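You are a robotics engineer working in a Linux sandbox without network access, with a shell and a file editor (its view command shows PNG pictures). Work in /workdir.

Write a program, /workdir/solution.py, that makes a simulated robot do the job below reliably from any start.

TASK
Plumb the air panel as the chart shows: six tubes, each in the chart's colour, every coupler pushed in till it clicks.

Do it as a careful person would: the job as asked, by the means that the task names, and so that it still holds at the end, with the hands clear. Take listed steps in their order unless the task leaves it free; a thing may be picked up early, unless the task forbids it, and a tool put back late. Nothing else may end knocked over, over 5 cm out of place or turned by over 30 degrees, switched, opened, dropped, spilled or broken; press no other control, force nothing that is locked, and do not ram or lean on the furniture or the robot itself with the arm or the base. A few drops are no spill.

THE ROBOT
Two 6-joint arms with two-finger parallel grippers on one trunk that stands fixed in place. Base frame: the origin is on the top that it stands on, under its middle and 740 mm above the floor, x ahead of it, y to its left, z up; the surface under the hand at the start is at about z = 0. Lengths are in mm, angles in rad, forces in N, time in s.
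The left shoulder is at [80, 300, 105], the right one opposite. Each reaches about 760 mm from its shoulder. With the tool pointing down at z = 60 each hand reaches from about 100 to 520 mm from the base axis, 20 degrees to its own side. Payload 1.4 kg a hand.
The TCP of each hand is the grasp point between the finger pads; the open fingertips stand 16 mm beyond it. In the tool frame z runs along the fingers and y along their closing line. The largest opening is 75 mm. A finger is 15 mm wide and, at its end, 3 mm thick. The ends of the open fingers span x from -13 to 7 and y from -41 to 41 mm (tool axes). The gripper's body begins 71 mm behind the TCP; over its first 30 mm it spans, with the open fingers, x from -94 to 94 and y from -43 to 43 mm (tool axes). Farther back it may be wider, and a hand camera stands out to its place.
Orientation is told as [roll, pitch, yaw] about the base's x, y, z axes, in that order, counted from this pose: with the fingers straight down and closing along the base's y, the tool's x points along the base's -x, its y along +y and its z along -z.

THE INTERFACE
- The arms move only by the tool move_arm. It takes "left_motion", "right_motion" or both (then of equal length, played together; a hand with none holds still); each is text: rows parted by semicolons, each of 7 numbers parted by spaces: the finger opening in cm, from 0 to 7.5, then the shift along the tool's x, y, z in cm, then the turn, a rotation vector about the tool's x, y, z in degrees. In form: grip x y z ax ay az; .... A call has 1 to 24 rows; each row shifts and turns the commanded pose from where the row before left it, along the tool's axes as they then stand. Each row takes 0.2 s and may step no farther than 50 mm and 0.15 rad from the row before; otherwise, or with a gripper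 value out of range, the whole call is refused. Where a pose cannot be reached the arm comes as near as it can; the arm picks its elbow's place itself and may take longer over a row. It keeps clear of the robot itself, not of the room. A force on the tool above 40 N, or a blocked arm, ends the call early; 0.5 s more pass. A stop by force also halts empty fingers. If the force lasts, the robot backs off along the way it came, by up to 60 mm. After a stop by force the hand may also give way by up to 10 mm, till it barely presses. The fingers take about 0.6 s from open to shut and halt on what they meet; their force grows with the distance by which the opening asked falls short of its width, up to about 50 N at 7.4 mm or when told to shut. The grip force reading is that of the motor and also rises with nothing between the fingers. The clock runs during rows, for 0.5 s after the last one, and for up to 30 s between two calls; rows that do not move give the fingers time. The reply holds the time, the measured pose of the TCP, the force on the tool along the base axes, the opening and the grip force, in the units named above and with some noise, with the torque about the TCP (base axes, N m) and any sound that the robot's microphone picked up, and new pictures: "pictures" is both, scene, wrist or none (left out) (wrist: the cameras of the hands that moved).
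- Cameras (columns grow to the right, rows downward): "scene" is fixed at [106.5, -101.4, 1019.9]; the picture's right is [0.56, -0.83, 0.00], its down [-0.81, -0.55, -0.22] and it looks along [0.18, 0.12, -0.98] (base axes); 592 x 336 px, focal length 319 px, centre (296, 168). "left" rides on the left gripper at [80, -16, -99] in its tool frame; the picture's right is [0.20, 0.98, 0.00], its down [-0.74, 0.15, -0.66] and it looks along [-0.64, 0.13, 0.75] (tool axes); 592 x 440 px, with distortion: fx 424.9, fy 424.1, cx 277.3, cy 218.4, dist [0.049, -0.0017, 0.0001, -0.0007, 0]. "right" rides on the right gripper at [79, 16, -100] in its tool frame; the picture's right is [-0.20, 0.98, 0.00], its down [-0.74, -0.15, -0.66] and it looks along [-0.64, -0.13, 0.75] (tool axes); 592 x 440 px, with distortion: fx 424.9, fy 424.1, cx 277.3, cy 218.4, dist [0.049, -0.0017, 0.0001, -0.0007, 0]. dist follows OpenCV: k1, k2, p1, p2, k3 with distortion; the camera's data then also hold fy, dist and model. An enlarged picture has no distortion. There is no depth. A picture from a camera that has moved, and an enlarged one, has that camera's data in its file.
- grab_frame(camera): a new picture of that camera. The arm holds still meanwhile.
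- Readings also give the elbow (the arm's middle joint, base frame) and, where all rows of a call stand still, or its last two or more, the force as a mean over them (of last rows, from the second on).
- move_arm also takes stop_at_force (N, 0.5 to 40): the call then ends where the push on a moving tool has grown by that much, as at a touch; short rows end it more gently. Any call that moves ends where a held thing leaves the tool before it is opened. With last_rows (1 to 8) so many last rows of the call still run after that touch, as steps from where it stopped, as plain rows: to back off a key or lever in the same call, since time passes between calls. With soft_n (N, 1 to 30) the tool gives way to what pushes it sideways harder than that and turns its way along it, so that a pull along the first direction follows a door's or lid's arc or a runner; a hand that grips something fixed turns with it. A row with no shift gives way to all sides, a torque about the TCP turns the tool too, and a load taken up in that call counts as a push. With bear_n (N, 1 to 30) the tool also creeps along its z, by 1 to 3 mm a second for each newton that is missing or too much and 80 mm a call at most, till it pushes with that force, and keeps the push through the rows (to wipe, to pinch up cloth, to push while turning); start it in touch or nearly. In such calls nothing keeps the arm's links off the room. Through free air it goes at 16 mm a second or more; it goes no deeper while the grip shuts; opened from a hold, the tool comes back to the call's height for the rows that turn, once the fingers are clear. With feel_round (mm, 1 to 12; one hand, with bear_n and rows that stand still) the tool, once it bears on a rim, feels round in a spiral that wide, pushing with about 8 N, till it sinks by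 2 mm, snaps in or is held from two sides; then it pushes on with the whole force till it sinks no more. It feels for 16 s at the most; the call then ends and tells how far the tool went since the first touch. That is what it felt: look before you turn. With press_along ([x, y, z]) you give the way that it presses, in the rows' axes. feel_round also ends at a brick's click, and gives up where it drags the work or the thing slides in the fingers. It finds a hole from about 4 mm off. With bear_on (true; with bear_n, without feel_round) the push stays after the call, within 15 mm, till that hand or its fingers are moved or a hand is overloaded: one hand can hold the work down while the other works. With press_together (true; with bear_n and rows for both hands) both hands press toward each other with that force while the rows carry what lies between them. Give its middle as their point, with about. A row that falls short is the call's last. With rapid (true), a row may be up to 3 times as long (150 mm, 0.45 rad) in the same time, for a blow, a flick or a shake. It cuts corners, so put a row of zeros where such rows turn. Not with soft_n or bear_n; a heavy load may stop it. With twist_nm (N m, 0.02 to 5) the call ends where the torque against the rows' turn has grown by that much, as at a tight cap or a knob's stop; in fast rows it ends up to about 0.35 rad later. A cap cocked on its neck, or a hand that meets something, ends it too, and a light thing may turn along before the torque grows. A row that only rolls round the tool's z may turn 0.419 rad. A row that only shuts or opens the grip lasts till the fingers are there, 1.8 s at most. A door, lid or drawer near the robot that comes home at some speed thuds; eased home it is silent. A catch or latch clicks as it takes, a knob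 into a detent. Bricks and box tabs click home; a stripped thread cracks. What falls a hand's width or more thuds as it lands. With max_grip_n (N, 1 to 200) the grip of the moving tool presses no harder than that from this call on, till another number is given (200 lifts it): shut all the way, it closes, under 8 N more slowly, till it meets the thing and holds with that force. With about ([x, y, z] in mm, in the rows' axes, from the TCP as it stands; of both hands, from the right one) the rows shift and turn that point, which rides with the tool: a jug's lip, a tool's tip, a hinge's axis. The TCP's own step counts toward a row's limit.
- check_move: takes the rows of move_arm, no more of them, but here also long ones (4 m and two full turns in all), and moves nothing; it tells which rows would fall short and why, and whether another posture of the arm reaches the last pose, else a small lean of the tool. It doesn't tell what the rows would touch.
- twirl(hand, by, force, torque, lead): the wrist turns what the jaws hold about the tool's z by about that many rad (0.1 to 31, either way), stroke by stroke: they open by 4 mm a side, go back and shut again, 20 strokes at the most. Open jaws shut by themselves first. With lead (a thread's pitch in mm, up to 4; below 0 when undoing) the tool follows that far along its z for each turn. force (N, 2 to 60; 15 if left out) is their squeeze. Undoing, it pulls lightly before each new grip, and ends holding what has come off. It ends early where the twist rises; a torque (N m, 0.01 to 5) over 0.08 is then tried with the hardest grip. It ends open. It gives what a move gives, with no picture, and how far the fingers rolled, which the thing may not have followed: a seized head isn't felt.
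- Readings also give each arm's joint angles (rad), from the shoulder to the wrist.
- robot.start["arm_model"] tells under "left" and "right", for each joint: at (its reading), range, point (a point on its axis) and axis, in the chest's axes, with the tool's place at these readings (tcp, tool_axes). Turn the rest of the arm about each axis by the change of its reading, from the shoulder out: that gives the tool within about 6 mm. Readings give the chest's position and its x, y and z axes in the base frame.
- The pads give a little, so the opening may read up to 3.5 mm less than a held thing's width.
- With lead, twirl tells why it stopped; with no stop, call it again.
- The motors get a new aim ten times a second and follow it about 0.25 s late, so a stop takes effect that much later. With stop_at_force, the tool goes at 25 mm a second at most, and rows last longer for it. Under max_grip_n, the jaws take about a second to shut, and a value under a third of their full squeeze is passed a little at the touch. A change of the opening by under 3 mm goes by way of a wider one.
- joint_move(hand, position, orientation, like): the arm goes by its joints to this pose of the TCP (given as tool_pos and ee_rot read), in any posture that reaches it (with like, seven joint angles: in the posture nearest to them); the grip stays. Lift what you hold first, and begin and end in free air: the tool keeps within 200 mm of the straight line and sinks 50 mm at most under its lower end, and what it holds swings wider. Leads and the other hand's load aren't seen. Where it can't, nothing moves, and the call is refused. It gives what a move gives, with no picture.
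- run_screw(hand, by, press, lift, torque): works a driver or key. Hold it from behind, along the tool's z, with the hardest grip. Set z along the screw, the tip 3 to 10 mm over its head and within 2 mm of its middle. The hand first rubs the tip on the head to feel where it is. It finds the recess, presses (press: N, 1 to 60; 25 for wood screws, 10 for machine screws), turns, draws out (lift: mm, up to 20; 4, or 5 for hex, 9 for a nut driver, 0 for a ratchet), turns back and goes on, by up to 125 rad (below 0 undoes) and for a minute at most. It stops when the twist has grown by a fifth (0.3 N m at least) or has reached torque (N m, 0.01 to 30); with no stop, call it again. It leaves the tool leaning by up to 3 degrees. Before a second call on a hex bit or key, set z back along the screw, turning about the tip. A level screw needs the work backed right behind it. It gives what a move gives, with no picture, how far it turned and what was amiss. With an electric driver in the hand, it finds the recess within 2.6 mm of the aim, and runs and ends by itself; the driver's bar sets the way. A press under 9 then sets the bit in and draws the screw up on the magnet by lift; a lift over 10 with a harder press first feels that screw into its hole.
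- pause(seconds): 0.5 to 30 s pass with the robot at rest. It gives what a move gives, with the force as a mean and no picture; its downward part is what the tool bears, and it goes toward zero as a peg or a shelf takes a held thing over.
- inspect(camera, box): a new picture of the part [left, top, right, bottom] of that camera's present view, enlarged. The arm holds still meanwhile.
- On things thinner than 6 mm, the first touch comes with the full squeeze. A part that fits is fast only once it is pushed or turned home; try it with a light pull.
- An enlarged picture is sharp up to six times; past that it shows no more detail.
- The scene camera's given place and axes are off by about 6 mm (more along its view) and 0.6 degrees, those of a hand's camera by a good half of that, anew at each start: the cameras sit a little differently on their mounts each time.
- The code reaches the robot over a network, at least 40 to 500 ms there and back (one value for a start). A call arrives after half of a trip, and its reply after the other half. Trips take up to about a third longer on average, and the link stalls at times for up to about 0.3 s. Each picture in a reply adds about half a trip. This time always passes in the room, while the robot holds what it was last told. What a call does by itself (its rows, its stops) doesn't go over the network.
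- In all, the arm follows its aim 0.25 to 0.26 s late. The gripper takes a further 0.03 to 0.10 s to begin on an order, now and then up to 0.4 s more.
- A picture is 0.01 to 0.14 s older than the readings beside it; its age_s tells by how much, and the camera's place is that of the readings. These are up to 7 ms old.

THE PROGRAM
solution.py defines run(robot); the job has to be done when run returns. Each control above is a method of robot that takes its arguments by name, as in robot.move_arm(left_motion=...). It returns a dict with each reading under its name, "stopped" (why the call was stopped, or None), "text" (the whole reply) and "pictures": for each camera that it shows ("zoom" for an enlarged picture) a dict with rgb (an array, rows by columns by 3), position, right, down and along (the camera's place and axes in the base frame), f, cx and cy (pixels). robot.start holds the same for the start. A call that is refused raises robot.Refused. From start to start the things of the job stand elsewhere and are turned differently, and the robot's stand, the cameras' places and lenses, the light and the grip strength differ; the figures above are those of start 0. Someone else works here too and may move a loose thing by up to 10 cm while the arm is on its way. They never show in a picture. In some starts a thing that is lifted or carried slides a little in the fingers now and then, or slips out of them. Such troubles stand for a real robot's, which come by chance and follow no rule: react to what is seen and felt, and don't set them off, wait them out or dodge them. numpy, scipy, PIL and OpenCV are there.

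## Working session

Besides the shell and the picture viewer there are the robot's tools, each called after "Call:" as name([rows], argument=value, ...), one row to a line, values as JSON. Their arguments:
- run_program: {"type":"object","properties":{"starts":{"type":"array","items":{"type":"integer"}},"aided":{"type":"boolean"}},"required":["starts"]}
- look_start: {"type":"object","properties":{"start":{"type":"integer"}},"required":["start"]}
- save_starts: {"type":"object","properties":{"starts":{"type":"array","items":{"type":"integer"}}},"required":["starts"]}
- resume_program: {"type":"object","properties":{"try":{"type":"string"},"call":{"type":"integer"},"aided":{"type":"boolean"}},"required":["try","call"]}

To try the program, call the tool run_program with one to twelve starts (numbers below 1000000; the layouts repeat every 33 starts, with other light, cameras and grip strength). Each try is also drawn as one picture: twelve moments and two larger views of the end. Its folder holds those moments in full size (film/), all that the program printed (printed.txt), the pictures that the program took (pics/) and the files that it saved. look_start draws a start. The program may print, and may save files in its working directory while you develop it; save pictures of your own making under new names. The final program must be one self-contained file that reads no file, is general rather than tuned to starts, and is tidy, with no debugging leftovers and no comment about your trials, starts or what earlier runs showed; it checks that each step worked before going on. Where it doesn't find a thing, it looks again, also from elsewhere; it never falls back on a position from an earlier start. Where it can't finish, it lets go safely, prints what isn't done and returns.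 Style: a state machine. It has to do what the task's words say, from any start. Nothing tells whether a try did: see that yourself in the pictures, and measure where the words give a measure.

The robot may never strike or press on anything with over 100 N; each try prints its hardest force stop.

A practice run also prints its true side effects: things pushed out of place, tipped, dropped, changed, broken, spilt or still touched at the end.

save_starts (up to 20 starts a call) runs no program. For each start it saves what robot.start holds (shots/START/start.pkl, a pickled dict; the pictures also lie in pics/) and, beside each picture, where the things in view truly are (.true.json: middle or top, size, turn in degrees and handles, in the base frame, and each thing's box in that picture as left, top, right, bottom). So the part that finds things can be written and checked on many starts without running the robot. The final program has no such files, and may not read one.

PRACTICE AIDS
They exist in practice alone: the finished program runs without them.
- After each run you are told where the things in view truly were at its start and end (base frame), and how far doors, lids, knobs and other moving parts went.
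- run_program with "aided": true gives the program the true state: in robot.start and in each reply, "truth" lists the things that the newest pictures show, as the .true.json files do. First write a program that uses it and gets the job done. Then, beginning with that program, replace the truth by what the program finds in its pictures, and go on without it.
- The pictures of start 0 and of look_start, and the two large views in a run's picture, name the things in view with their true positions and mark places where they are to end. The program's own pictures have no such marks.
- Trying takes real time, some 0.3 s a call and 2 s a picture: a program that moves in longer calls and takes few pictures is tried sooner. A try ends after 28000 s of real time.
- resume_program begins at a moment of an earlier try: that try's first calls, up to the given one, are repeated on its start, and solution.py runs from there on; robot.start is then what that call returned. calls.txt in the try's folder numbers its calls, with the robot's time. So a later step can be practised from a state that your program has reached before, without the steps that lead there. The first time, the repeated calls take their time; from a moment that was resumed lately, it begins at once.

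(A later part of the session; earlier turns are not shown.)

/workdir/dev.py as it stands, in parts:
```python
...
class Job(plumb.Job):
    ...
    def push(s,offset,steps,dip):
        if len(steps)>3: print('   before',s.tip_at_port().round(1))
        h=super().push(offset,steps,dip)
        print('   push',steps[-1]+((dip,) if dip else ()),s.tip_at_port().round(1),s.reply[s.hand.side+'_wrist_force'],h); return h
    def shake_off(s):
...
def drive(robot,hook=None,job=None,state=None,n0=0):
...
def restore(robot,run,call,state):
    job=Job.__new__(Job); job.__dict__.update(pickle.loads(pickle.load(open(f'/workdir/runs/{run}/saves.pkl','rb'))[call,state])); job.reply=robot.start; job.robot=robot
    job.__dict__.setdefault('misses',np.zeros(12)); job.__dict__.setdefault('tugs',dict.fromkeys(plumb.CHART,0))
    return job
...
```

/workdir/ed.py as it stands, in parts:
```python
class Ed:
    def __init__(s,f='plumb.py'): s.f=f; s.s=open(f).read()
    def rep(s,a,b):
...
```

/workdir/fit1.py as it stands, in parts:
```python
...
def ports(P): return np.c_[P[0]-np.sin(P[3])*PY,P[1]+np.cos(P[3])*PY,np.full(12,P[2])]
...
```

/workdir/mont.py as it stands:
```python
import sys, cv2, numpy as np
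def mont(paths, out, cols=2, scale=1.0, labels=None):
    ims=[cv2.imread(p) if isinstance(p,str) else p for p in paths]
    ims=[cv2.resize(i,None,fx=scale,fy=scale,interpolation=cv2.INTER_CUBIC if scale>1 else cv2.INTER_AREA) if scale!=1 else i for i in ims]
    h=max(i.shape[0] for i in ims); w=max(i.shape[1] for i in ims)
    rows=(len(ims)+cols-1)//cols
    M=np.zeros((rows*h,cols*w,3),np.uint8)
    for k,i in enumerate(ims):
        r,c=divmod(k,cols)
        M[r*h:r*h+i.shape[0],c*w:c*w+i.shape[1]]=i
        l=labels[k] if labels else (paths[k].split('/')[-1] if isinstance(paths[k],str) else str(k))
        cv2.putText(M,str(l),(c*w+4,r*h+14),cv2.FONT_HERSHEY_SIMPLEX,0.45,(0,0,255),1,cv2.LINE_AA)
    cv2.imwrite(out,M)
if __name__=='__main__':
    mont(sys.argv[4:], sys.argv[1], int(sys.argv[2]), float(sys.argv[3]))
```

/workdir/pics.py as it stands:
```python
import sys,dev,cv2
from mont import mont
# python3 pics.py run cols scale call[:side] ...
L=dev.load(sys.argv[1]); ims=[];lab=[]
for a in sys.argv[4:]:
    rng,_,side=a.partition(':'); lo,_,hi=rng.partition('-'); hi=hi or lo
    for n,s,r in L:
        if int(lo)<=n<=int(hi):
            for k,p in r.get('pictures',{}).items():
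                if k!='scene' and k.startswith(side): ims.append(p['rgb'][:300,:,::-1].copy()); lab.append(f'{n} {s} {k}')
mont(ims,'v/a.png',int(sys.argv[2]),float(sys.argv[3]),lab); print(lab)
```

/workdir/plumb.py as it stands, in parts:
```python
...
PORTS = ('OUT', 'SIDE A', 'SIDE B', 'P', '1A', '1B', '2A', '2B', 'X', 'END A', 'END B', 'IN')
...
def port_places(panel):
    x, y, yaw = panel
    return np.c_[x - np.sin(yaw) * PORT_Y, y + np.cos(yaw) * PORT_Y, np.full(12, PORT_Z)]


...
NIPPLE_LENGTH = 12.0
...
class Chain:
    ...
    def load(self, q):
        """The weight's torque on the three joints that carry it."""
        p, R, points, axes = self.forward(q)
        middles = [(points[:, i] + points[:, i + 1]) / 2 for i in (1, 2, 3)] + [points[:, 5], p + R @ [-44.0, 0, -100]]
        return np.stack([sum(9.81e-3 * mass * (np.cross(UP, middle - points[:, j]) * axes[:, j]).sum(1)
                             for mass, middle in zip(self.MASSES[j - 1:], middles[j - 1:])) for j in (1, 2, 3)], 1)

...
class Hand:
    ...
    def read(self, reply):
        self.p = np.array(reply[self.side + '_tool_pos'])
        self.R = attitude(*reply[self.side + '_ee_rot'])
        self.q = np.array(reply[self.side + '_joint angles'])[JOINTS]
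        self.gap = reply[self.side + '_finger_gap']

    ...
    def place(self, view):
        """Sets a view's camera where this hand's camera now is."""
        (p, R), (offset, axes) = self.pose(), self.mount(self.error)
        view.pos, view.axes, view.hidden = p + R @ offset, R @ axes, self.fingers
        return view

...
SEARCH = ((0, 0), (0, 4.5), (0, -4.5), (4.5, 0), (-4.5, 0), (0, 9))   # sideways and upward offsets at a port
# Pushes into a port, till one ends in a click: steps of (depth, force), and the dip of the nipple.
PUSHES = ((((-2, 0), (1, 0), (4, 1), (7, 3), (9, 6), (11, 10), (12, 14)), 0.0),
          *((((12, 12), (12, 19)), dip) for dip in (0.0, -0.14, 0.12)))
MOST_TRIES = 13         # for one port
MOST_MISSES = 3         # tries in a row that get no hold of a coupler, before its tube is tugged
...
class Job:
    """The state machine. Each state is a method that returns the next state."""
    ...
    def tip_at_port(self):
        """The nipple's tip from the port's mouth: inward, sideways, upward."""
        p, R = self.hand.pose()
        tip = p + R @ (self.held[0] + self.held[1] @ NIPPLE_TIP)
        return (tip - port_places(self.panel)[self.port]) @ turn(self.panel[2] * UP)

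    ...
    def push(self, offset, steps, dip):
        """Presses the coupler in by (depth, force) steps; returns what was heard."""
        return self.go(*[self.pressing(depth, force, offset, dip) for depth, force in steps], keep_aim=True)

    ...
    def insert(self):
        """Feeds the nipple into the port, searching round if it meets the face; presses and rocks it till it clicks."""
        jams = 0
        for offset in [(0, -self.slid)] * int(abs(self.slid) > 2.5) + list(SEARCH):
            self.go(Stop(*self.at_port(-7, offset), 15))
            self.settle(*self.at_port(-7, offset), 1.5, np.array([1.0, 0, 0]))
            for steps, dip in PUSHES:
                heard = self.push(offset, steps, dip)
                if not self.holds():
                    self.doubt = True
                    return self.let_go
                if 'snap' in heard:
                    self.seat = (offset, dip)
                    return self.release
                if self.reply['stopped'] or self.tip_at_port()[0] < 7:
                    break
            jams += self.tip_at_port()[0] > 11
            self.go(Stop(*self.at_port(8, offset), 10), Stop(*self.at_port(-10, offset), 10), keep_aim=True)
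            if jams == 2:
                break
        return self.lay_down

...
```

View /workdir/v/a.png

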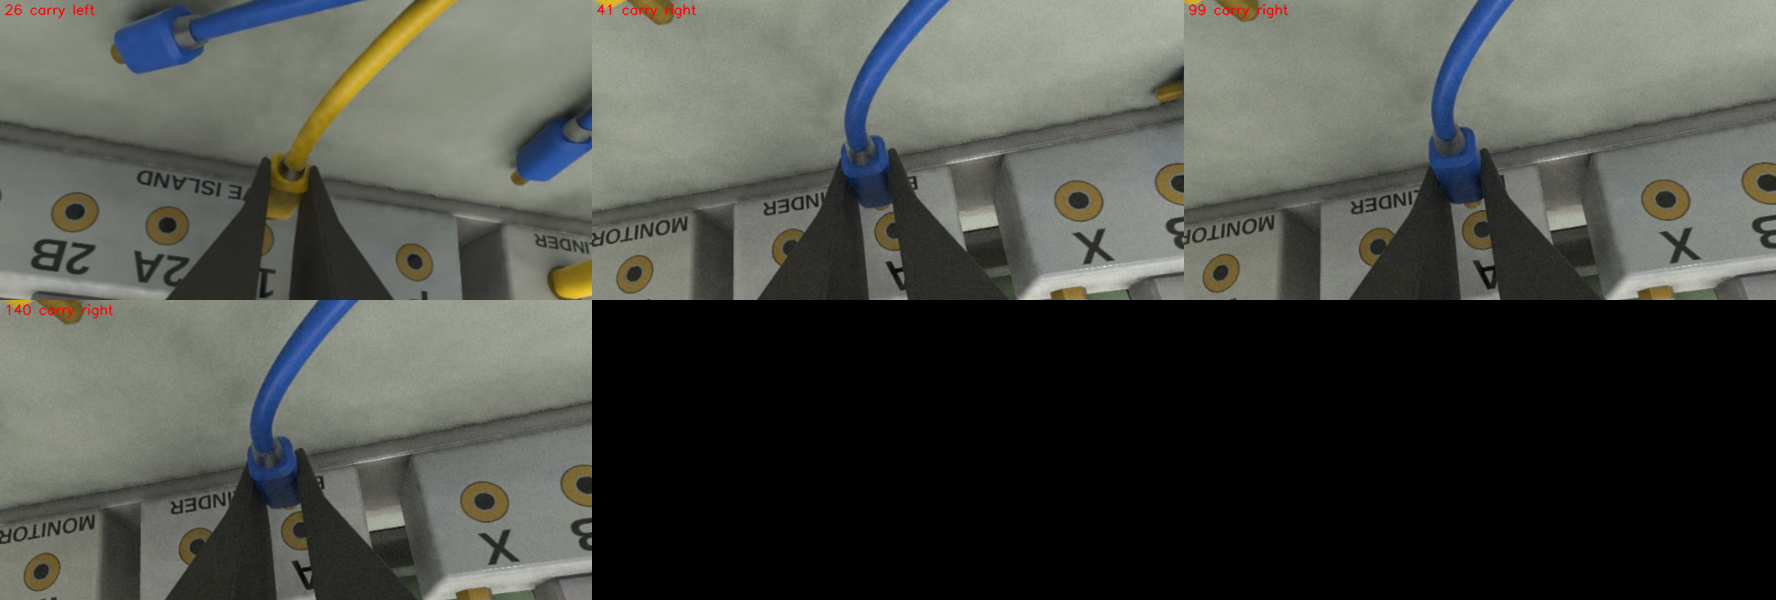

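```bash
cd /workdir && cat > a_.py <<'E'
import pickle,sys,numpy as np,re
from plumb import *
for run in sys.argv[1:]:
    L=pickle.load(open(f'runs/{run}/log.pkl','rb')); S=pickle.load(open(f'runs/{run}/saves.pkl','rb')); keys=sorted(k for k in S if k[1]=='insert')
    last=None
    for n,s,r in L:
        if s!='insert': continue
        k=[k for k in keys if k[0]<n][-1]
        if k!=last: d=pickle.loads(S[k]); j=Job.__new__(Job); j.__dict__.update(d); last=k; print(k,PORTS[j.port],j.hand.side,j.held[0].round(1))
        j.hand.read(r); sd=j.hand.side; F=np.array(r[sd+'_wrist_force']); T=np.array(r[sd+'_torque'])
        if F[0]<-8: print('   ',n,j.tip_at_port().round(1),F,T,'h=%.0f'%(1000*T[1]/F[0]),r.get('heard',''))
E
python3 a_.py 033_start324 | head -70
```

```text
(14, 'insert') SIDE B left [-8.1 -0.  16.8]
    17 [17.2 -0.5  2.2] [-10.6   0.8  -0.9] [-0.03  0.21  0.1 ] h=-20 snap
(26, 'insert') 1B left [-6.8  0.  16.3]
    28 [14.6  1.8  1.4] [-17.4   0.7  -0.3] [0.   0.05 0.02] h=-3 snap
(41, 'insert') END A right [-4.8  0.  16.3]
    43 [14.3 -1.8 -1.6] [-19.7  -0.7  -0.7] [ 0.06 -0.56 -0.22] h=28 
    44 [15.4 -2.5 -0.9] [-24.8  -0.8  -1.7] [ 0.03 -0.71 -0.18] h=29 
    45 [17.3 -2.1  0.5] [-16.9   0.    1.6] [0.02 0.2  0.03] h=-12 
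    46 [11.  -2.7 -2.4] [-27.8  -1.7  -1.8] [ 0.05 -0.5  -0.25] h=18 
    49 [ 7.2 -2.7  5.4] [-19.    0.    1.6] [ 0.    0.01 -0.03] h=-1 
    50 [ 8.7 -3.4  5.9] [-24.1  -1.    2.7] [ 0.    0.01 -0.06] h=-0 
    51 [14.5 -1.7  1.2] [-14.8   0.2  -6. ] [0.05 0.33 0.03] h=-22 
    52 [11.6 -3.  -0.5] [-23.1   2.   -6.4] [ 0.21 -0.36 -0.18] h=16 
(99, 'insert') END A right [-6.2  0.  14.6]
    101 [14.1 -1.5 -0.2] [-17.7  -1.8  -3.4] [ 0.09 -0.11 -0.07] h=6 
    102 [15.4 -2.5  0.4] [-23.1  -0.8  -3.7] [ 0.12 -0.54 -0.26] h=23 
    103 [18.3 -1.8  2.4] [-14.5   0.9  -2.6] [-0.01  0.14  0.  ] h=-10 
    104 [11.4 -3.   0.1] [-25.2  -2.1  -6. ] [ 0.37 -0.44 -0.14] h=17 
    107 [14.7 -1.7  0.7] [-10.2   4.3  -3.4] [-0.22 -0.17 -0.1 ] h=17 
    108 [16.1 -2.8  0.7] [-22.2   3.6   0.6] [-0.34 -0.67 -0.21] h=30 
    109 [18.3 -1.6  2.2] [-17.9  -0.9  -1.6] [0.09 0.15 0.  ] h=-8 
    110 [12.1 -3.1 -0.4] [-24.4   1.2  -0.3] [-0.14 -0.6  -0.15] h=25 
(140, 'insert') END A right [-7.2  0.  16. ]
    142 [16.2 -1.5 -0. ] [-16.5  -0.9  -3.4] [ 0.03 -0.43 -0.14] h=26 
    143 [17.5 -2.3  0.5] [-21.5   3.1   0.4] [-0.11 -0.61 -0.21] h=28 
    144 [18.9 -1.6  2.1] [-13.9   0.8   0.5] [0.02 0.27 0.02] h=-19 
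    145 [13.1 -2.5 -0.8] [-18.1   3.    3.1] [-0.15 -0.33 -0.18] h=18 
    148 [10.7 -1.   6.8] [-18.2   0.5   3.4] [ 0.   -0.04 -0.02] h=2 
    149 [12.3 -1.8  6.7] [-23.1  -0.7   6.7] [ 0.02 -0.07 -0.02] h=3 
    150 [17.9 -1.7  2.8] [-14.7   0.7  -4.4] [0.   0.24 0.  ] h=-16 
    151 [13.4 -2.7  0. ] [-24.    1.3 -10.4] [-0.11 -0.24 -0.19] h=10 
(183, 'insert') 2B right [-7.7 -0.  18.7]
    185 [18.7 -3.3 -1. ] [-20.9  -4.9   0.5] [ 0.54 -0.56  0.06] h=27 
    186 [20.7 -4.8 -0.6] [-25.1  -3.7  -0.4] [ 0.49 -0.81  0.06] h=32 
    187 [21.4 -4.3  1.5] [-18.7   0.7   3.7] [-0.01  0.22 -0.05] h=-12 snap
(196, 'insert') END B right [-5.2  0.  17.2]
    199 [15.2 -1.5 -0.5] [-16.3   1.5  -5.6] [ 0.03 -0.37 -0.13] h=23 
    200 [16.2 -1.8 -0.1] [-22.1   0.   -0.9] [-0.02 -0.58 -0.17] h=26 
    201 [18.8 -1.4  1.7] [-17.7   0.5  -3.1] [0.06 0.21 0.01] h=-12 
    202 [12.  -1.9 -0.9] [-20.    3.5   1.9] [-0.12 -0.47 -0.17] h=24 
    205 [ 8.7 -1.5  5. ] [-17.6   1.1   4.2] [ 0.   -0.02 -0.03] h=1 
    206 [10.6 -1.9  3.4] [-17.5   1.2  -1.1] [-0.02  0.31  0.04] h=-18 
    207 [17.5 -0.8  3. ] [-11.9  -0.6 -11.9] [0.07 0.39 0.02] h=-33 
    208 [12.5 -2.   0.1] [-23.6   0.4  -9.3] [ 0.02 -0.26 -0.16] h=11 
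(221, 'insert') END B right [-5.7  0.  17.1]
    224 [15.8 -1.6  0.6] [-10.5   3.   -1.1] [-0.12  0.   -0.06] h=-0 
    225 [16.8 -1.6  0.9] [-19.7   1.2  -2.4] [ 0.08 -0.37 -0.13] h=19 
    226 [19.1 -1.4  2.3] [-15.6   1.4  -0.3] [-0.01  0.28 -0.04] h=-18 snap
(240, 'insert') 1A left [-3.8  0.  16.5]
    242 [16.3  1.5  0.9] [-17.   -2.2   4.9] [ 0.31 -0.55  0.16] h=32 snap
(253, 'insert') SIDE A left [-5.3  0.  16.9]
    255 [15.1 -1.9  1.7] [-16.2   0.3  -1.4] [-0.02  0.15  0.03] h=-9 snap
(276, 'insert') P left [-8.  0. 16.]
    278 [14.9  1.   1.3] [-11.7  -0.2   2.7] [-0.03  0.19  0.  ] h=-16 snap
(287, 'insert') OUT left [-6.9 -0.  15.5]
    289 [14.8 -1.6  1.4] [-10.3   1.4   0.9] [-0.04  0.16  0.03] h=-16 snap
(297, 'insert') IN right [-5.7  0.  16.7]
    300 [15.6 -0.5  0.8] [-14.8   0.7  -1.4] [-0.01 -0.34 -0.14] h=23 snap
(311, 'insert') X right [-6.9 -0.  16.4]
    313 [15.8 -2.7  0.1] [-16.2   1.    6.3] [ 0.   -0.01 -0.05] h=1 snap
```

```bash
cd /workdir && python3 - <<'E'
import json,glob
f=sorted(glob.glob('shots/0/*.true.json')+glob.glob('shots/0/pics/*.true.json'))
print(f)
d=json.load(open([x for x in f if 'scene' in x][0]))
for t in (d if isinstance(d,list) else d.get('things',d)):
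    if 'coupler' not in t['name'] and 'tube' not in t['name']: print(t)
E
```

```text
['shots/0/pics/000_left.true.json', 'shots/0/pics/000_right.true.json', 'shots/0/pics/000_scene.true.json']
```

```bash
cd /workdir && cat > a_.py <<'E'
import pickle,sys,numpy as np,re,glob,os,collections
from plumb import *
from multiprocessing import Pool
def one(run):
    try: L=pickle.load(open(f'runs/{run}/log.pkl','rb')); S=pickle.load(open(f'runs/{run}/saves.pkl','rb'))
    except Exception as e: return []
    keys=sorted(k for k in S if k[1]=='insert'); out={}
    last=None
    for n,s,r in L:
        if s!='insert' or not [k for k in keys if k[0]<n]: continue
        k=[k for k in keys if k[0]<n][-1]
        if k!=last: d=pickle.loads(S[k]); j=Job.__new__(Job); j.__dict__.update(d); last=k; out[k]=dict(run=run,call=k[0],port=j.port,side=j.hand.side,held=j.held[0],grip=j.grip,err=j.hand.error,P=[])
        j.hand.read(r); sd=j.hand.side; F=np.array(r[sd+'_wrist_force']); T=np.array(r[sd+'_torque'])
        tip=j.tip_at_port()
        if tip[0]>0: out[k]['P'].append((n,tip,F,T,'snap' in str(r.get('heard',''))))
    return list(out.values())
if __name__=='__main__':
    runs=[os.path.basename(p) for p in sorted(glob.glob('runs/02[3-9]_*')+glob.glob('runs/03*_*'))]
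    with Pool(4) as p: R=sum(p.map(one,runs),[])
    pickle.dump(R,open('pushes.pkl','wb'))
    print(len(R),collections.Counter((len(r['P']),bool(r['P'] and r['P'][-1][4])) for r in R))
E
time python3 a_.py; nproc
```

```text
962 Counter({(1, True): 892, (2, True): 20, (3, True): 19, (4, True): 12, (8, False): 9, (5, True): 4, (6, True): 1, (24, False): 1, (9, True): 1, (9, False): 1, (6, False): 1, (14, False): 1})
2
real	0m11.507s
user	0m5.405s
sys	0m10.684s
```

```bash
cd /workdir && cat > a_.py <<'E'
import pickle,numpy as np
from plumb import *
R=pickle.load(open('pushes.pkl','rb'))
ok=[r for r in R if len(r['P'])==1]
h=np.array([1000*r['P'][0][3][1]/min(r['P'][0][2][0],-3) for r in ok]); print('first-go h hist',np.histogram(h,np.arange(-60,61,10))[0])
for r in R:
    if len(r['P'])>1:
        print(r['run'][:3],r['run'][9:],r['call'],PORTS[r['port']],r['side'][0],'%.0f'%r['held'][0],' | '.join('%.0f F%.0f h%.0f%s'%(t[0],-F[0],1000*T[1]/min(F[0],-3),'*'*s) for n,t,F,T,s in r['P'][:8]))
E
python3 a_.py
```

```text
first-go h hist [  1   5  23  57 238 439  94   7  17   8   0   0]
023 72 71 END B r -4 13 F13 h-27 | 17 F23 h-12*
023 77 146 P l -8 8 F20 h2 | 9 F27 h-2 | 8 F29 h2 | 9 F20 h-19 | 17 F13 h-14*
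023 78 59 1A l -8 9 F17 h1 | 11 F26 h1 | 16 F22 h-1 | 20 F20 h3*
023 79 89 1A l -7 6 F24 h4 | 12 F17 h-6 | 15 F16 h-15 | 16 F14 h-23*
023 79 119 P l -6 4 F23 h1 | 14 F16 h-13*
023 81 47 SIDE B l -8 6 F16 h-4 | 15 F10 h-51*
023 85 187 2A r -1 8 F18 h-2 | 19 F17 h-9*
024 73 53 1B l -5 3 F18 h4 | 8 F18 h2 | 10 F28 h6 | 14 F22 h6*
024 73 161 OUT l -8 5 F-11 h-107 | 12 F10 h-8*
024 74 94 1A l -4 11 F21 h1 | 13 F23 h-6 | 11 F25 h-3 | 16 F19 h7*
024 85 26 END A r -6 8 F14 h-3 | 20 F13 h-35*
024 85 55 1B l -8 17 F16 h4 | 19 F21 h6 | 25 F16 h35 | 19 F23 h27 | 18 F18 h4 | 20 F22 h1 | 19 F22 h5 | 19 F15 h-10
024 86 13 END A r -7 17 F15 h30 | 18 F17 h28 | 20 F13 h-23*
024 87 97 SIDE A l -6 15 F10 h-46 | 22 F16 h4*
024 89 60 1A l -7 8 F15 h-2 | 9 F26 h-2 | 19 F9 h-61*
024 92 104 1A l -6 17 F11 h-15 | 20 F20 h2*
024 94 62 1A l -3 14 F15 h-14 | 18 F19 h-17*
025 132 129 X r -8 2 F20 h7 | 9 F16 h-5 | 10 F25 h-0 | 13 F22 h-4*
025 139 49 1B l -6 10 F22 h8 | 12 F23 h5 | 16 F24 h6*
025 141 47 2A r -6 9 F18 h3 | 10 F25 h3 | 17 F17 h-25*
025 146 57 1A l -7 20 F11 h14 | 22 F19 h18 | 22 F15 h-21*
025 149 56 END B r -4 11 F14 h-24 | 13 F18 h-23 | 13 F17 h-24 | 15 F22 h22 | 14 F11 h-34 | 18 F18 h-14*
025 149 76 2B r -8 4 F21 h3 | 15 F15 h2*
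025 150 83 2B r -4 16 F14 h6 | 18 F19 h13 | 18 F16 h-31*
025 159 52 END A r -5 17 F18 h34 | 18 F16 h8 | 19 F17 h-23*
025 159 63 2B r -6 19 F16 h34 | 20 F24 h26 | 21 F16 h-22*
025 159 76 END B r -7 18 F10 h-9 | 19 F18 h26 | 20 F17 h-14*
025 161 144 OUT l 1 15 F11 h-23 | 17 F16 h1 | 20 F11 h-11 | 13 F25 h13 | 15 F19 h26 | 16 F25 h22 | 20 F20 h27 | 13 F25 h15
025 162 94 SIDE A l -7 5 F18 h-2 | 16 F12 h-14*
025 162 148 OUT l -1 9 F20 h23 | 11 F22 h17 | 15 F26 h27 | 7 F26 h18 | 10 F17 h19 | 11 F23 h21 | 15 F19 h28 | 8 F24 h12
025 162 198 P l -3 3 F19 h-2 | 8 F20 h-4 | 10 F25 h-3 | 13 F23 h-2*
027 133 72 1A l -4 18 F18 h41 | 19 F24 h33 | 19 F19 h-14*
027 133 98 2B r -2 16 F13 h16 | 17 F24 h33 | 17 F15 h-34*
027 134 75 2B r -9 9 F14 h-11 | 13 F20 h-14 | 14 F23 h0*
027 135 85 1A l -2 14 F22 h35 | 16 F28 h31 | 17 F20 h-12 | 1 F2 h-17 | 5 F-6 h-47 | 6 F20 h2 | 14 F16 h20 | 16 F29 h32
027 138 96 SIDE A l -5 16 F18 h23 | 17 F24 h24 | 20 F20 h-8*
027 138 224 X r -6 12 F12 h-30 | 15 F14 h-28*
027 142 173 1A l -3 6 F17 h-3 | 5 F20 h-1 | 11 F14 h-9 | 13 F18 h-12 | 15 F21 h-10*
027 143 170 P l -6 6 F22 h0 | 17 F12 h-16*
027 145 130 P l -7 5 F19 h-2 | 15 F16 h-10*
027 147 83 1B l -8 5 F22 h7 | 15 F13 h-12*
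029 231 98 1A l -6 4 F20 h-3 | 9 F19 h-1 | 11 F24 h-2 | 15 F20 h-2*
029 231 138 IN r -7 3 F22 h1 | 9 F16 h-2 | 13 F16 h-13 | 14 F18 h-10*
029 231 155 X r -6 2 F12 h-19 | 11 F19 h8 | 12 F22 h12 | 14 F17 h7 | 10 F25 h8 | 11 F19 h15 | 13 F22 h11 | 15 F25 h16
029 234 83 1A l -2 15 F14 h19 | 17 F20 h29 | 17 F21 h-14*
029 235 70 SIDE B l -7 11 F16 h-5 | 13 F21 h-7 | 20 F10 h-27 | 16 F24 h16 | 11 F17 h1 | 12 F24 h3 | 12 F22 h2 | 12 F19 h-10
029 236 142 P l -7 8 F18 h4 | 9 F26 h2 | 14 F26 h4 | 19 F21 h1*
029 237 60 END B r -5 7 F18 h-15 | 9 F17 h-22 | 10 F20 h-16 | 14 F20 h-22*
029 238 69 1B r -8 9 F21 h12 | 11 F25 h4 | 17 F20 h-5 | 20 F18 h3*
029 243 58 1A l -7 7 F20 h-1 | 14 F15 h-31 | 19 F12 h-33*
029 252 98 SIDE A l -5 16 F10 h-35 | 20 F16 h2 | 21 F11 h-36 | 16 F20 h10 | 11 F19 h2 | 13 F18 h-10 | 13 F16 h-13 | 12 F21 h-9
029 252 128 SIDE A l -8 17 F11 h-27 | 22 F16 h-21*
032 268 86 END A r -7 12 F10 h-35 | 14 F17 h-16*
032 268 98 2A r -7 10 F18 h7 | 12 F23 h5 | 11 F24 h5 | 12 F25 h-5 | 20 F10 h-33*
032 269 120 2B r -5 4 F23 h6 | 14 F17 h-1*
032 271 277 1A l -4 13 F13 h-16 | 17 F17 h-23 | 17 F22 h-20*
032 281 83 1A l -6 16 F16 h-13 | 20 F12 h-29*
032 281 109 END B r -4 11 F13 h-20 | 13 F17 h-22 | 14 F22 h-13 | 13 F24 h15 | 15 F10 h-43*
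033 297 150 X r -7 1 F22 h-2 | 6 F21 h-3 | 1 F21 h1 | 1 F21 h1 | 1 F19 h2 | 6 F21 h-5
033 304 152 OUT l -6 17 F18 h33 | 18 F23 h27 | 20 F16 h-22*
033 314 86 END B r -1 9 F20 h2 | 11 F23 h-6 | 10 F25 h-11 | 1 F-4 h-77 | 3 F20 h-2 | 3 F20 h9 | 8 F19 h-4 | 9 F24 h-5
033 316 54 1B l -7 16 F13 h-4 | 19 F22 h19 | 23 F20 h32 | 17 F23 h41 | 16 F16 h-6 | 18 F24 h-0 | 17 F24 h0 | 18 F24 h15
033 324 41 END A r -5 14 F20 h28 | 15 F25 h29 | 17 F17 h-12 | 11 F28 h18 | 7 F19 h-1 | 9 F24 h-0 | 14 F15 h-22 | 12 F23 h16
033 324 99 END A r -6 14 F18 h6 | 15 F23 h23 | 18 F14 h-10 | 11 F25 h17 | 15 F10 h17 | 16 F22 h30 | 18 F18 h-8 | 12 F24 h25
033 324 140 END A r -7 16 F16 h26 | 17 F22 h28 | 19 F14 h-19 | 13 F18 h18 | 11 F18 h2 | 12 F23 h3 | 18 F15 h-16 | 13 F24 h10
033 324 183 2B r -8 19 F21 h27 | 21 F25 h32 | 21 F19 h-12*
033 324 196 END B r -5 15 F16 h23 | 16 F22 h26 | 19 F18 h-12 | 12 F20 h24 | 9 F18 h1 | 11 F18 h-18 | 17 F12 h-33 | 13 F24 h11
033 324 221 END B r -6 16 F10 h-0 | 17 F20 h19 | 19 F16 h-18*
033 326 43 1B l -7 13 F16 h-9 | 16 F22 h-6*
033 326 143 P l -6 2 F20 h5 | 8 F19 h2 | 10 F20 h-9 | 13 F21 h-1*
```

```bash
cd /workdir && python3 - <<'E'
s=open('plumb.py').read()
s=s.replace('''# Pushes into a port, till one ends in a click: steps of (depth, force), and the dip of the nipple.
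PUSHES = ((((-2, 0), (1, 0), (4, 1), (7, 3), (9, 6), (11, 10), (12, 14)), 0.0),
          *((((12, 12), (12, 19)), dip) for dip in (0.0, -0.14, 0.12)))
''','''FEED = ((-2, 0), (1, 0), (4, 1), (7, 3), (9, 6), (11, 10), (12, 14))  # steps of (depth, force) into a port
# The nipple's dip in each push. Rocking frees a wedged nipple; leaning back takes the fingers off the panel's edge.
DIPS = (0.0, 0.0, -0.14, -0.16, 0.12)
''')
s=s.replace('''            for steps, dip in PUSHES:
                heard = self.push(offset, steps, dip)
''','''            steps = FEED
            for dip in DIPS:
                heard = self.push(offset, steps, dip)
''')
s=s.replace('''                if self.reply['stopped'] or self.tip_at_port()[0] < 7:
                    break
''','''                depth = self.tip_at_port()[0]
                if self.reply['stopped'] or depth < 7:
                    break
                steps = [(np.clip(depth, NIPPLE_LENGTH, 20), force) for force in (12, 19)]
''')
open('plumb.py','w').write(s)
E
cat > solution.py <<'E'
import sys; sys.path.insert(0,'/workdir')
import dev
def run(robot):
    RUN,call,state='033_start324',41,'insert'
    dev.drive(robot,job=dev.restore(robot,RUN,call,state),state=state,n0=call)
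E
sed -i "s/print('   push',steps\[-1\]+/print('   push',(12,)+steps[-1][1:]+/" dev.py; grep -n "push'" dev.py
```

```text
42:        print('   push',(12,)+steps[-1][1:]+((dip,) if dip else ()),s.tip_at_port().round(1),s.reply[s.hand.side+'_wrist_force'],h); return h
```

Call:
resume_program(try="033_start324", call=41, aided=true)

```text
start 324: the program ran to its end; ended at 535 s after 248 calls; force stops 0; side effects: none; picture: runs/034_start324/film.png
truly, at the start (base frame, mm): black air tube middle [243.0, 454.0, 4.0]; black coupler middle [351.0, 436.0, 7.0], turned -117.0 degrees; black coupler middle [322.0, 379.0, 7.0], turned -117.0 degrees; blue air tube middle [280.0, 235.0, 4.0]; blue coupler middle [378.0, 282.0, 7.0], turned -82.0 degrees; blue coupler middle [387.0, 218.0, 7.0], turned -82.0 degrees; yellow air tube middle [247.0, 108.0, 6.0]; yellow coupler middle [346.0, 163.0, 7.0], turned -73.0 degrees; yellow coupler middle [349.0, 105.0, 7.0], turned -73.0 degrees; blue air tube middle [253.0, 38.0, 6.0]; blue coupler middle [356.0, 63.0, 7.0], turned -95.0 degrees; blue coupler middle [359.0, 0.0, 7.0], turned -96.0 degrees; yellow air tube middle [209.0, -132.0, 4.0]; yellow coupler middle [302.0, -76.0, 7.0], turned -76.0 degrees; yellow coupler middle [318.0, -138.0, 7.0], turned -76.0 degrees; black air tube middle [255.0, -212.0, 4.0]
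truly, at the end (base frame, mm): black air tube middle [344.0, 295.0, 27.0]; black coupler middle [435.0, 400.0, 40.0], turned -90.0 degrees; black coupler middle [435.0, 190.0, 40.0], turned -90.0 degrees; blue air tube middle [339.0, 235.0, 22.0]; blue coupler middle [435.0, 320.0, 40.0], turned -90.0 degrees; blue coupler middle [435.0, 150.0, 40.0], turned -90.0 degrees; yellow air tube middle [339.0, 176.0, 27.0]; yellow coupler middle [435.0, 270.0, 40.0], turned -89.0 degrees; yellow coupler middle [434.0, 110.0, 40.0], turned -90.0 degrees; blue air tube middle [345.0, 23.0, 22.0]; blue coupler middle [427.0, 90.0, 23.0], turned -123.0 degrees; blue coupler middle [434.0, -89.0, 40.0], turned -92.0 degrees; yellow air tube middle [338.0, -55.0, 21.0]; yellow coupler middle [434.0, 30.0, 40.0], turned -90.0 degrees; yellow coupler middle [434.0, -140.0, 40.0], turned -90.0 degrees; black air tube middle [343.0, -114.0, 25.0]
RESULT plugged 11 tries [1.  1.  1.  1.  1.  1.  5.  1.  1.  1.1 1.  1. ] calls 289 t 535.3 cpu 51
```

```bash
cd /workdir && ALL=1 python3 brief.py 034_start324 | cut -c1-330; python3 pics.py 034_start324 3 1.0 33-35 46-53
```

```text
===== 034_start324
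 P14:14,-2,0 P19:15,-2,0 P19, -0.14:17,-2,0 P19, -0.16:17,-2,0 P19, 0.12:10,-3,-2 P14:7,-2,5 P19:8,-2,5 P19, -0.14:14,-2,1 P19, -0.16:14,-2,1 P19, 0.12:11,-3,0 P14:14,-2,-1 P19:15,-3,-1 P19, -0.14:18,-2,0 P19, -0.16:18,-2,0 snap OK
[62 t=118] 2A H427,67/-38(0.32,0.24)(-0.47,-0.4)dip13l none~ H430,71/-22(0.53,0.15)(-0.6,0.4)dip6 none~ G(-14,-28,-14) z6.6 g0.0
[77 t=140] let_go
[78 t=142] scan stock al352,432/-25 al323,375/-24 ul380,278/6 ul388,214/9 ur437,84/-78 lr301,-77/13 lr316,-139/13 ar360,-206/-10 ar346,-268/-10
[81 t=149] 2A
[81 t=149] tug TUG [389. 210.] 6 0.09  (21, -7) True 12.8
[94 t=170] let_go
[95 t=174] scan stock al352,432/-25 al323,374/-24 ul377,276/0 ul358,243/6 lr302,-77/13 lr316,-140/13 ar361,-205/-13 ar346,-267/-10 stock al352,433/-25 al323,376/-26 ul378,278/-3 ul358,243/6 lr302,-77/13 lr316,-140/13 ar361,-205/-13 ar346,-267/-10 stock al352,433/-25 al323,376/-26 ul378,278/-3 ul358,243/6 lr302,-77/13 lr316,-140/
[102 t=190] 2A
[102 t=190] tug TUG [328. 81.] 36 0.0  (-21, 21) True 0.0
[115 t=209] let_go
[116 t=212] scan stock al352,431/-25 al323,375/-24 ul376,276/0 ul358,243/6 lr301,-76/13 lr317,-140/13 ar360,-204/-13 ar346,-267/-10 stock al352,433/-25 al323,376/-26 ul377,278/-3 ul358,243/6 lr301,-76/13 lr317,-140/13 ar360,-204/-13 ar346,-269/-9 stock al352,433/-25 al323,376/-26 ul377,278/-3 ul358,243/6 lr301,-76/13 lr317,-140/
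[123 t=229] 2A
[123 t=229] tug TUG [321. 72.] 40 0.0  (-14, 28) False 0.0
[135 t=248] let_go
[136 t=252] scan stock al353,432/-25 al324,374/-24 ul377,277/0 ul358,243/6 lr301,-76/13 lr316,-140/13 ar360,-204/-13 ar346,-267/-10 stock al352,433/-25 al323,376/-26 ul377,278/-3 ul358,243/6 lr301,-76/13 lr316,-140/13 ar360,-204/-13 ar346,-267/-10 stock al352,433/-25 al323,376/-26 ul377,278/-3 ul358,243/6 lr301,-76/13 lr316,-140
[145 t=273] 2B H305,-77/13 G z2.2 g12.8 s0.5 P14:17,-3,-1 P19:18,-5,-1 P19, -0.14:20,-4,0 snap OK
[157 t=296] END B H327,-140/-59 H324,-146/-59 G z2.3 g13.0 s0.5 P14:16,-1,0 P19:16,-2,0 P19, -0.14:19,-1,0 snap OK
[171 t=320] 1A H358,243/8(0.72,0.22) G(7,-21,0) z1.6 g12.8 s-0.5 P14:15,0,1 snap OK
[184 t=342] SIDE A H379,276/30 H381,277/31(0.91,0.18) G(-7,14,0) z0.5 g12.8 s-1.0 P14:15,-1,1 snap OK
[198 t=364] P H324,374/-26(0.93,0.0) G z0.4 g12.8 s0.0 P14:16,1,1 snap OK
[207 t=382] OUT H354,407/57 H353,409/63(0.91,0.0) G z0. g12.8 s0.5 P14:14,-1,1 snap OK
[218 t=405] X H364,-207/-13(0.95,0.0) G z1.2 g13.0 s-1.0 P14:17,-2,0 snap OK
[230 t=426] IN H346,-240/-62(0.93,0.0) H346,-244/-65(0.94,0.0) G z1.7 g13.0 s0.0 P14:14,-1,0 P19:16,-1,0 P19, -0.14:18,-1,1 snap OK
[244 t=451] check_ports
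[246 t=454] scan stock stock stock stock stock stock stock
[255 t=473] tug TUG [322. 75.] 41 0.0  (-21, 21) True 0.0
[267 t=492] let_go
[268 t=495] scan stock stock stock stock stock stock stock
[277 t=512] check_ports
[279 t=517] scan stock stock stock stock stock stock stock
[288 t=534] finish
[289 t=535] report
Not done: the blue tube is not plugged into 2A.Traceback (most recent call last):
  File "/workdir/pics.py", line 11, in <module>
    mont(ims,'v/a.png',int(sys.argv[2]),float(sys.argv[3]),lab); print(lab)
    ~~~~^^^^^^^^^^^^^^^^^^^^^^^^^^^^^^^^^^^^^^^^^^^^^^^^^^^^^^^
  File "/workdir/mont.py", line 5, in mont
    h=max(i.shape[0] for i in ims); w=max(i.shape[1] for i in ims)
ValueError: max() iterable argument is empty
```

View /workdir/v/a.png

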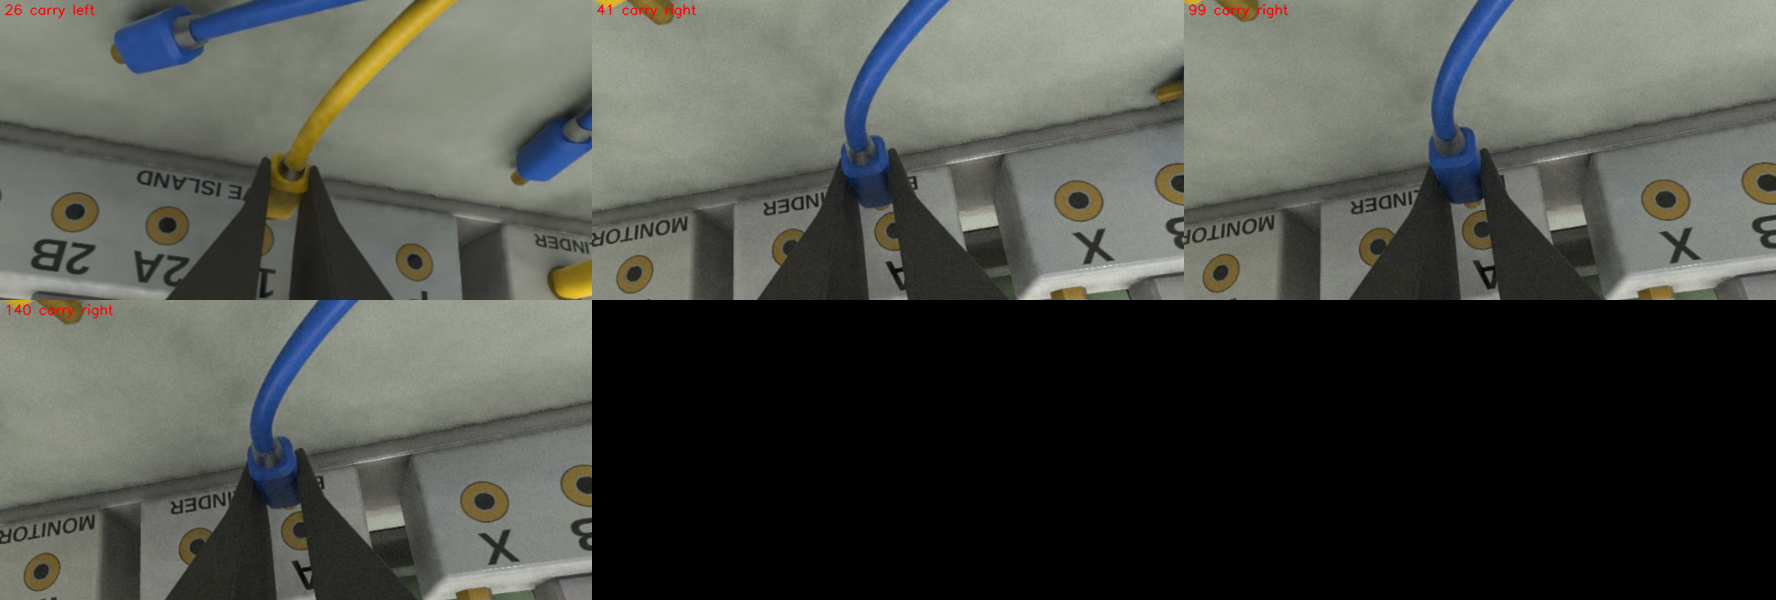

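```bash
cd /workdir && head -24 runs/034_start324/log.txt | cut -c1-120; python3 pics.py 034_start324 3 1.0 63-72 79-81
```

```text
[41 t=78] insert 
   before [-7.3 -0.5 -0.5]
   push (12, 14) [14.3 -2.  -0.9] [-15.8, 0.7, -5.4] 
   push (12, 19) [15.6 -2.9 -0.9] [-21.4, 3.2, 0.3] 
   push (12, 19, -0.14) [17.8 -2.3  0.4] [-19.4, 0.6, 4.0] 
   push (12, 19, -0.16) [17.9 -2.5  0.2] [-19.0, 2.3, 6.2] 
   push (12, 19, 0.12) [10.5 -3.1 -2.6] [-26.9, -0.6, -1.3] 
   before [-6.9 -0.   5.9]
   push (12, 14) [ 7.6 -2.   5.3] [-19.3, 0.6, 5.9] 
   push (12, 19) [ 8.8 -2.3  5.1] [-21.6, 1.7, 7.2] 
   push (12, 19, -0.14) [14.6 -2.   1. ] [-14.8, -0.4, -3.9] 
   push (12, 19, -0.16) [14.9 -2.3  1. ] [-18.0, -0.2, -6.0] 
   push (12, 19, 0.12) [11.3 -3.1 -0.3] [-17.5, 5.3, -4.8] 
   before [-8.1  0.1 -3.6]
   push (12, 14) [14.8 -2.6 -1.9] [-21.3, 2.0, 2.7] 
   push (12, 19) [15.4 -3.3 -1.7] [-28.0, -0.7, 2.1] 
   push (12, 19, -0.14) [18.3 -2.6 -0.5] [-23.6, -0.9, 8.8] 
   push (12, 19, -0.16) [18.5 -2.8 -0.7] [-25.7, -1.9, 10.3] snap
[61 t=114] release 
plugged END A
[62 t=118] choose 
[62 t=118] approach 2A
   hover [427.7  67.5] -38.5 0.32 0.24 (-0.47, -0.4) dip 13 l 
   none~
['65 approach left', '67 approach left', '70 approach right', '72 approach right', '79 scan right', '79 scan left', '80 scan right', '80 scan left', '81 scan right', '81 scan left']
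```

View /workdir/v/a.png

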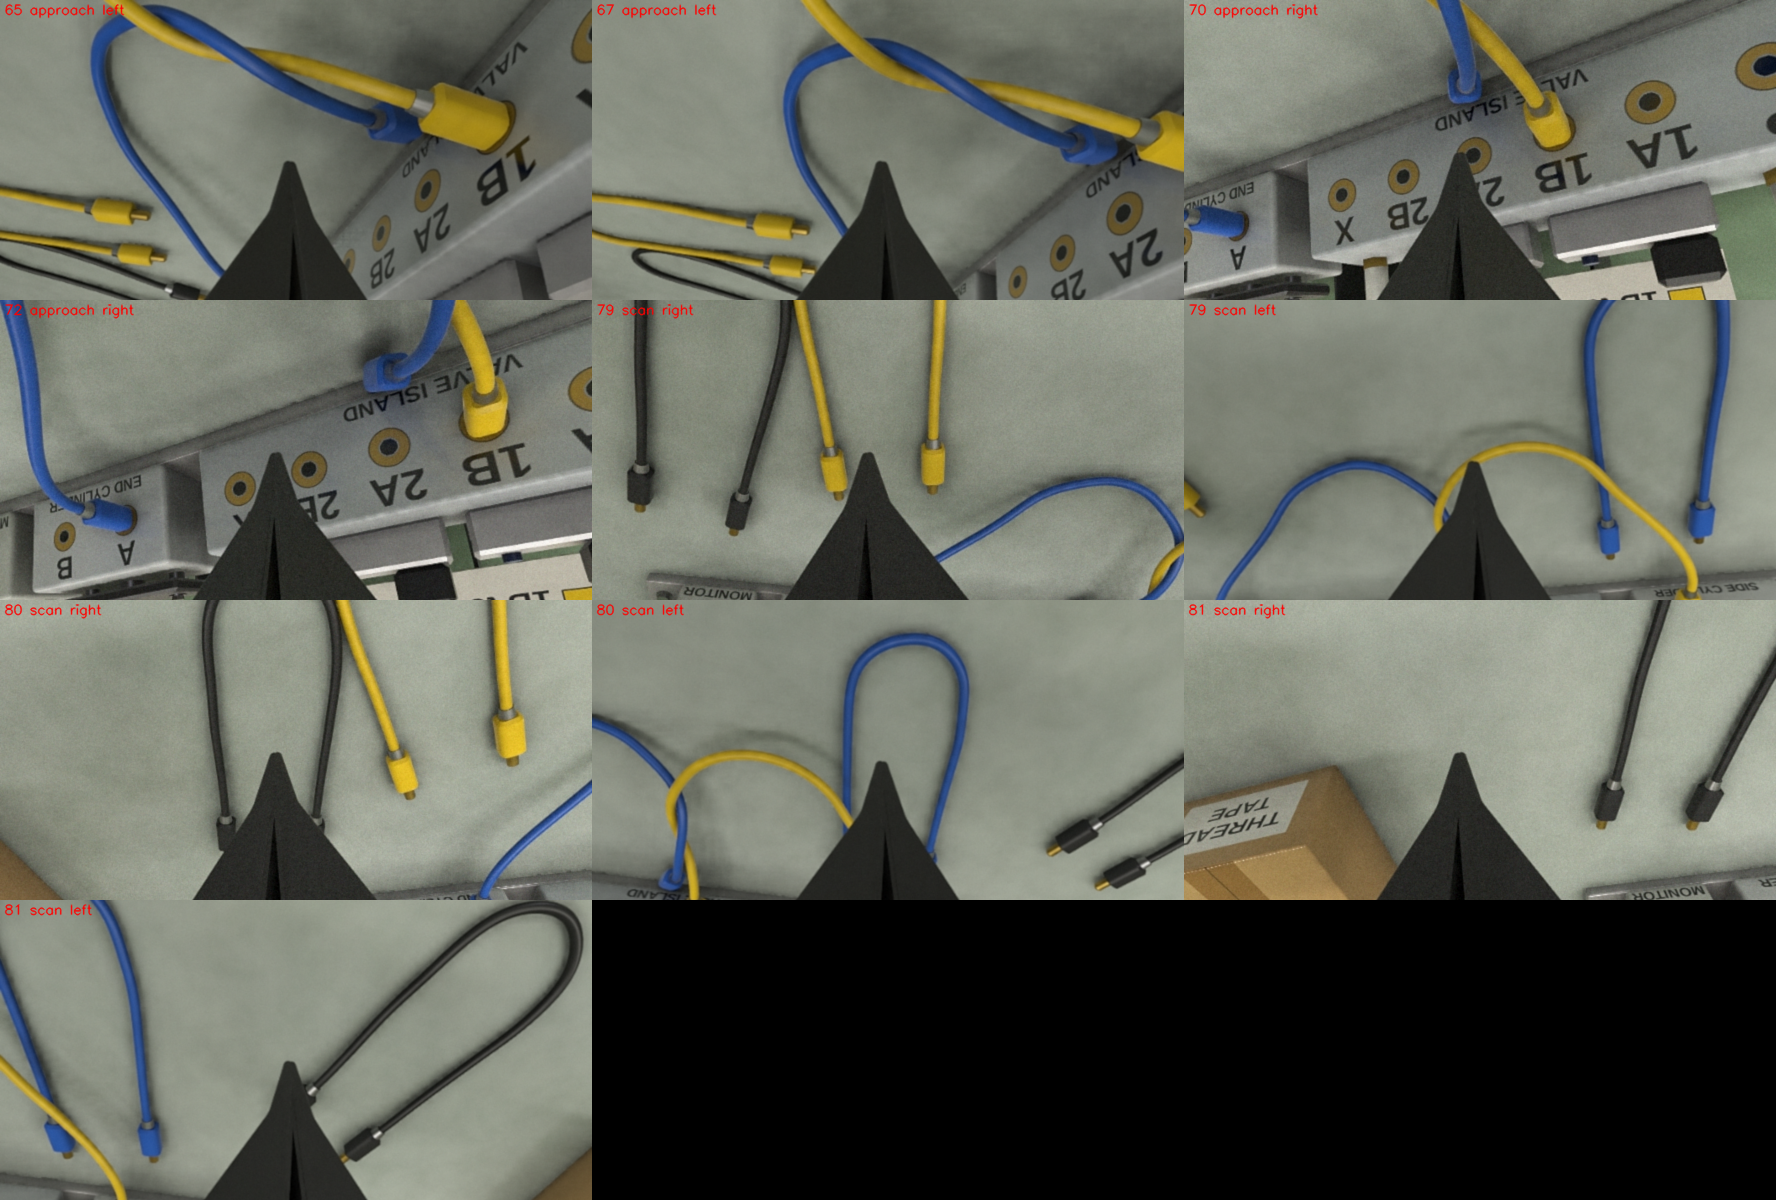

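```bash
cd /workdir && cat > a_.py <<'E'
import pickle,sys,numpy as np,re,glob,os,collections
from plumb import *
out=[]
for p in sorted(glob.glob('runs/02[0-9]_*')+glob.glob('runs/03[0-3]_*')):
    run=os.path.basename(p)
    if run.startswith('032'): continue
    try: S=pickle.load(open(p+'/saves.pkl','rb')); D=[(k,pickle.loads(S[k])) for k in S]
    except Exception as e: continue
    for i,(k,d) in enumerate(D):
        if k[1]!='grasp': continue
        t=d['target']; tube=t.tube
        if any(q in d['plugged'] for q in tube.ports): continue
        oth=[c for c in d['loose'] if c.tube==tube and c is not t]
        if len(oth)!=1: continue
        nxt=[(k2,d2) for k2,d2 in D[i+1:] if k2[1]=='choose'][:1]
        if not nxt or d['port'] not in nxt[0][1]['plugged']: continue
        # next sighting of the other end
        later=[(k2,d2) for k2,d2 in D[i+1:] if k2[1] in('grasp','tug') and k2[0]>nxt[0][0][0]][:1]
        if not later: continue
        k2,d2=later[0]
        c2=d2['target'] if d2['target'].tube==tube else None
        if c2 is None:
            cs=[c for c in d2['loose'] if c.tube==tube]
            c2=cs[0] if cs else None
        if c2 is None: print('unseen',run,k); continue
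        P=port_places(d['panel']); face=d['panel'][0]; s=1 if d['port']==tube.ports[0] else -1
        out.append((run,k[0],d['port'],face-t.place[0],s*(P[d['port'],1]-t.place[1]),s*np.degrees(t.heading),face-oth[0].place[0],s*(P[d['port'],1]-oth[0].place[1]),face-c2.place[0],s*(P[d['port'],1]-c2.place[1]),s*np.degrees(c2.heading),np.degrees(c2.dip),k2[1],d2['tries'].sum()-d['tries'].sum()))
pickle.dump(out,open('firsts.pkl','wb'))
print(len(out)); A=np.array([o[3:12] for o in out]); print(np.histogram(A[:,5],[0,20,30,40,50,60,80,100,200])[0])
for o in sorted(out,key=lambda o:o[8])[:30]: print(o[0][:3],o[0][9:],o[1],PORTS[o[2]],'this %d,%d/%d other %d,%d -> %d,%d/%d dip %d'%o[3:12],o[12],round(o[13],1))
E
python3 a_.py
```

```text
Traceback (most recent call last):
  File "/workdir/a_.py", line 21, in <module>
    c2=d2['target'] if d2['target'].tube==tube else None
                       ^^^^^^^^^^^^^^^^^^^^^^^
  File "<string>", line 14, in __eq__
AttributeError: 'Tube' object has no attribute 'layer'
```

```bash
cd /workdir && sed -i "s/c.tube==tube/c.tube.ports==tube.ports/g; s/d2\['target'\].tube==tube/d2['target'].tube.ports==tube.ports/" a_.py && python3 a_.py
```

```text
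556
[  4   1  20  40  52 133 132 174]
033 314 157 END B this 84,-19/56 other 10,65 -> 8,62/42 dip 0 grasp 1.0
023 78 85 END B this 69,55/13 other 54,117 -> 16,121/11 dip 0 grasp 1.0
027 144 111 END B this 69,54/11 other 55,118 -> 17,121/10 dip 0 grasp 1.0
023 77 89 END B this 71,57/19 other 51,116 -> 18,118/14 dip 0 grasp 1.0
027 138 196 IN this 92,-47/18 other 74,17 -> 25,36/4 dip 1 grasp 1.0
024 85 22 END A this 36,144/0 other 37,207 -> 33,213/-21 dip 0 grasp 1.0
022 42 37 END A this 43,87/4 other 41,150 -> 33,151/-12 dip 0 grasp 1.0
029 240 34 END A this 46,87/4 other 41,150 -> 34,151/-13 dip 0 grasp 1.0
020 42 34 END A this 45,86/5 other 40,150 -> 34,151/-14 dip 0 grasp 1
022 62 57 1A this 80,122/26 other 49,180 -> 35,177/-23 dip 1 grasp 1.0
029 236 31 SIDE B this 53,57/7 other 47,118 -> 35,121/-6 dip 0 grasp 1.0
033 326 51 1A this 80,122/26 other 50,178 -> 36,178/-22 dip 1 grasp 1.0
025 137 32 SIDE B this 54,55/7 other 47,117 -> 36,122/-7 dip 0 grasp 1.0
020 62 53 1A this 80,124/26 other 48,180 -> 36,177/-23 dip 0 grasp 1
033 306 33 END A this 46,87/4 other 42,150 -> 36,152/-13 dip 0 grasp 1.0
022 38 35 SIDE B this 55,54/7 other 48,118 -> 37,121/-8 dip 1 grasp 1.0
033 316 21 END A this 39,144/0 other 37,207 -> 37,213/-21 dip 1 grasp 1.0
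025 141 33 END A this 46,86/4 other 41,150 -> 37,152/-12 dip 1 grasp 1.0
025 161 56 1A this 80,122/26 other 49,179 -> 37,178/-22 dip 1 grasp 1.0
024 97 48 1A this 50,69/9 other 38,132 -> 37,131/-21 dip 1 grasp 1.0
020 38 9 SIDE B this 55,55/7 other 47,118 -> 38,120/-7 dip 0 grasp 1
033 302 31 SIDE B this 55,56/7 other 48,118 -> 38,122/-7 dip 1 grasp 1.0
033 324 294 IN this 97,-46/12 other 84,18 -> 38,36/6 dip 1 grasp 15.0
023 85 40 END A this 37,143/0 other 37,206 -> 39,203/-43 dip 0 grasp 1.0
023 81 17 END A this 66,87/21 other 44,146 -> 39,145/-23 dip 1 grasp 1.0
024 86 59 1A this 51,73/9 other 39,141 -> 40,136/-22 dip 1 grasp 1.0
020 60 49 1A this 56,68/-8 other 65,132 -> 40,144/-20 dip 0 grasp 1
033 301 77 2B this 62,102/17 other 44,163 -> 41,160/-31 dip 0 grasp 1.0
022 37 94 2B this 63,103/17 other 44,165 -> 42,159/-30 dip 0 grasp 1.0
025 136 84 2B this 63,103/17 other 44,164 -> 42,161/-30 dip 0 grasp 1.0
```

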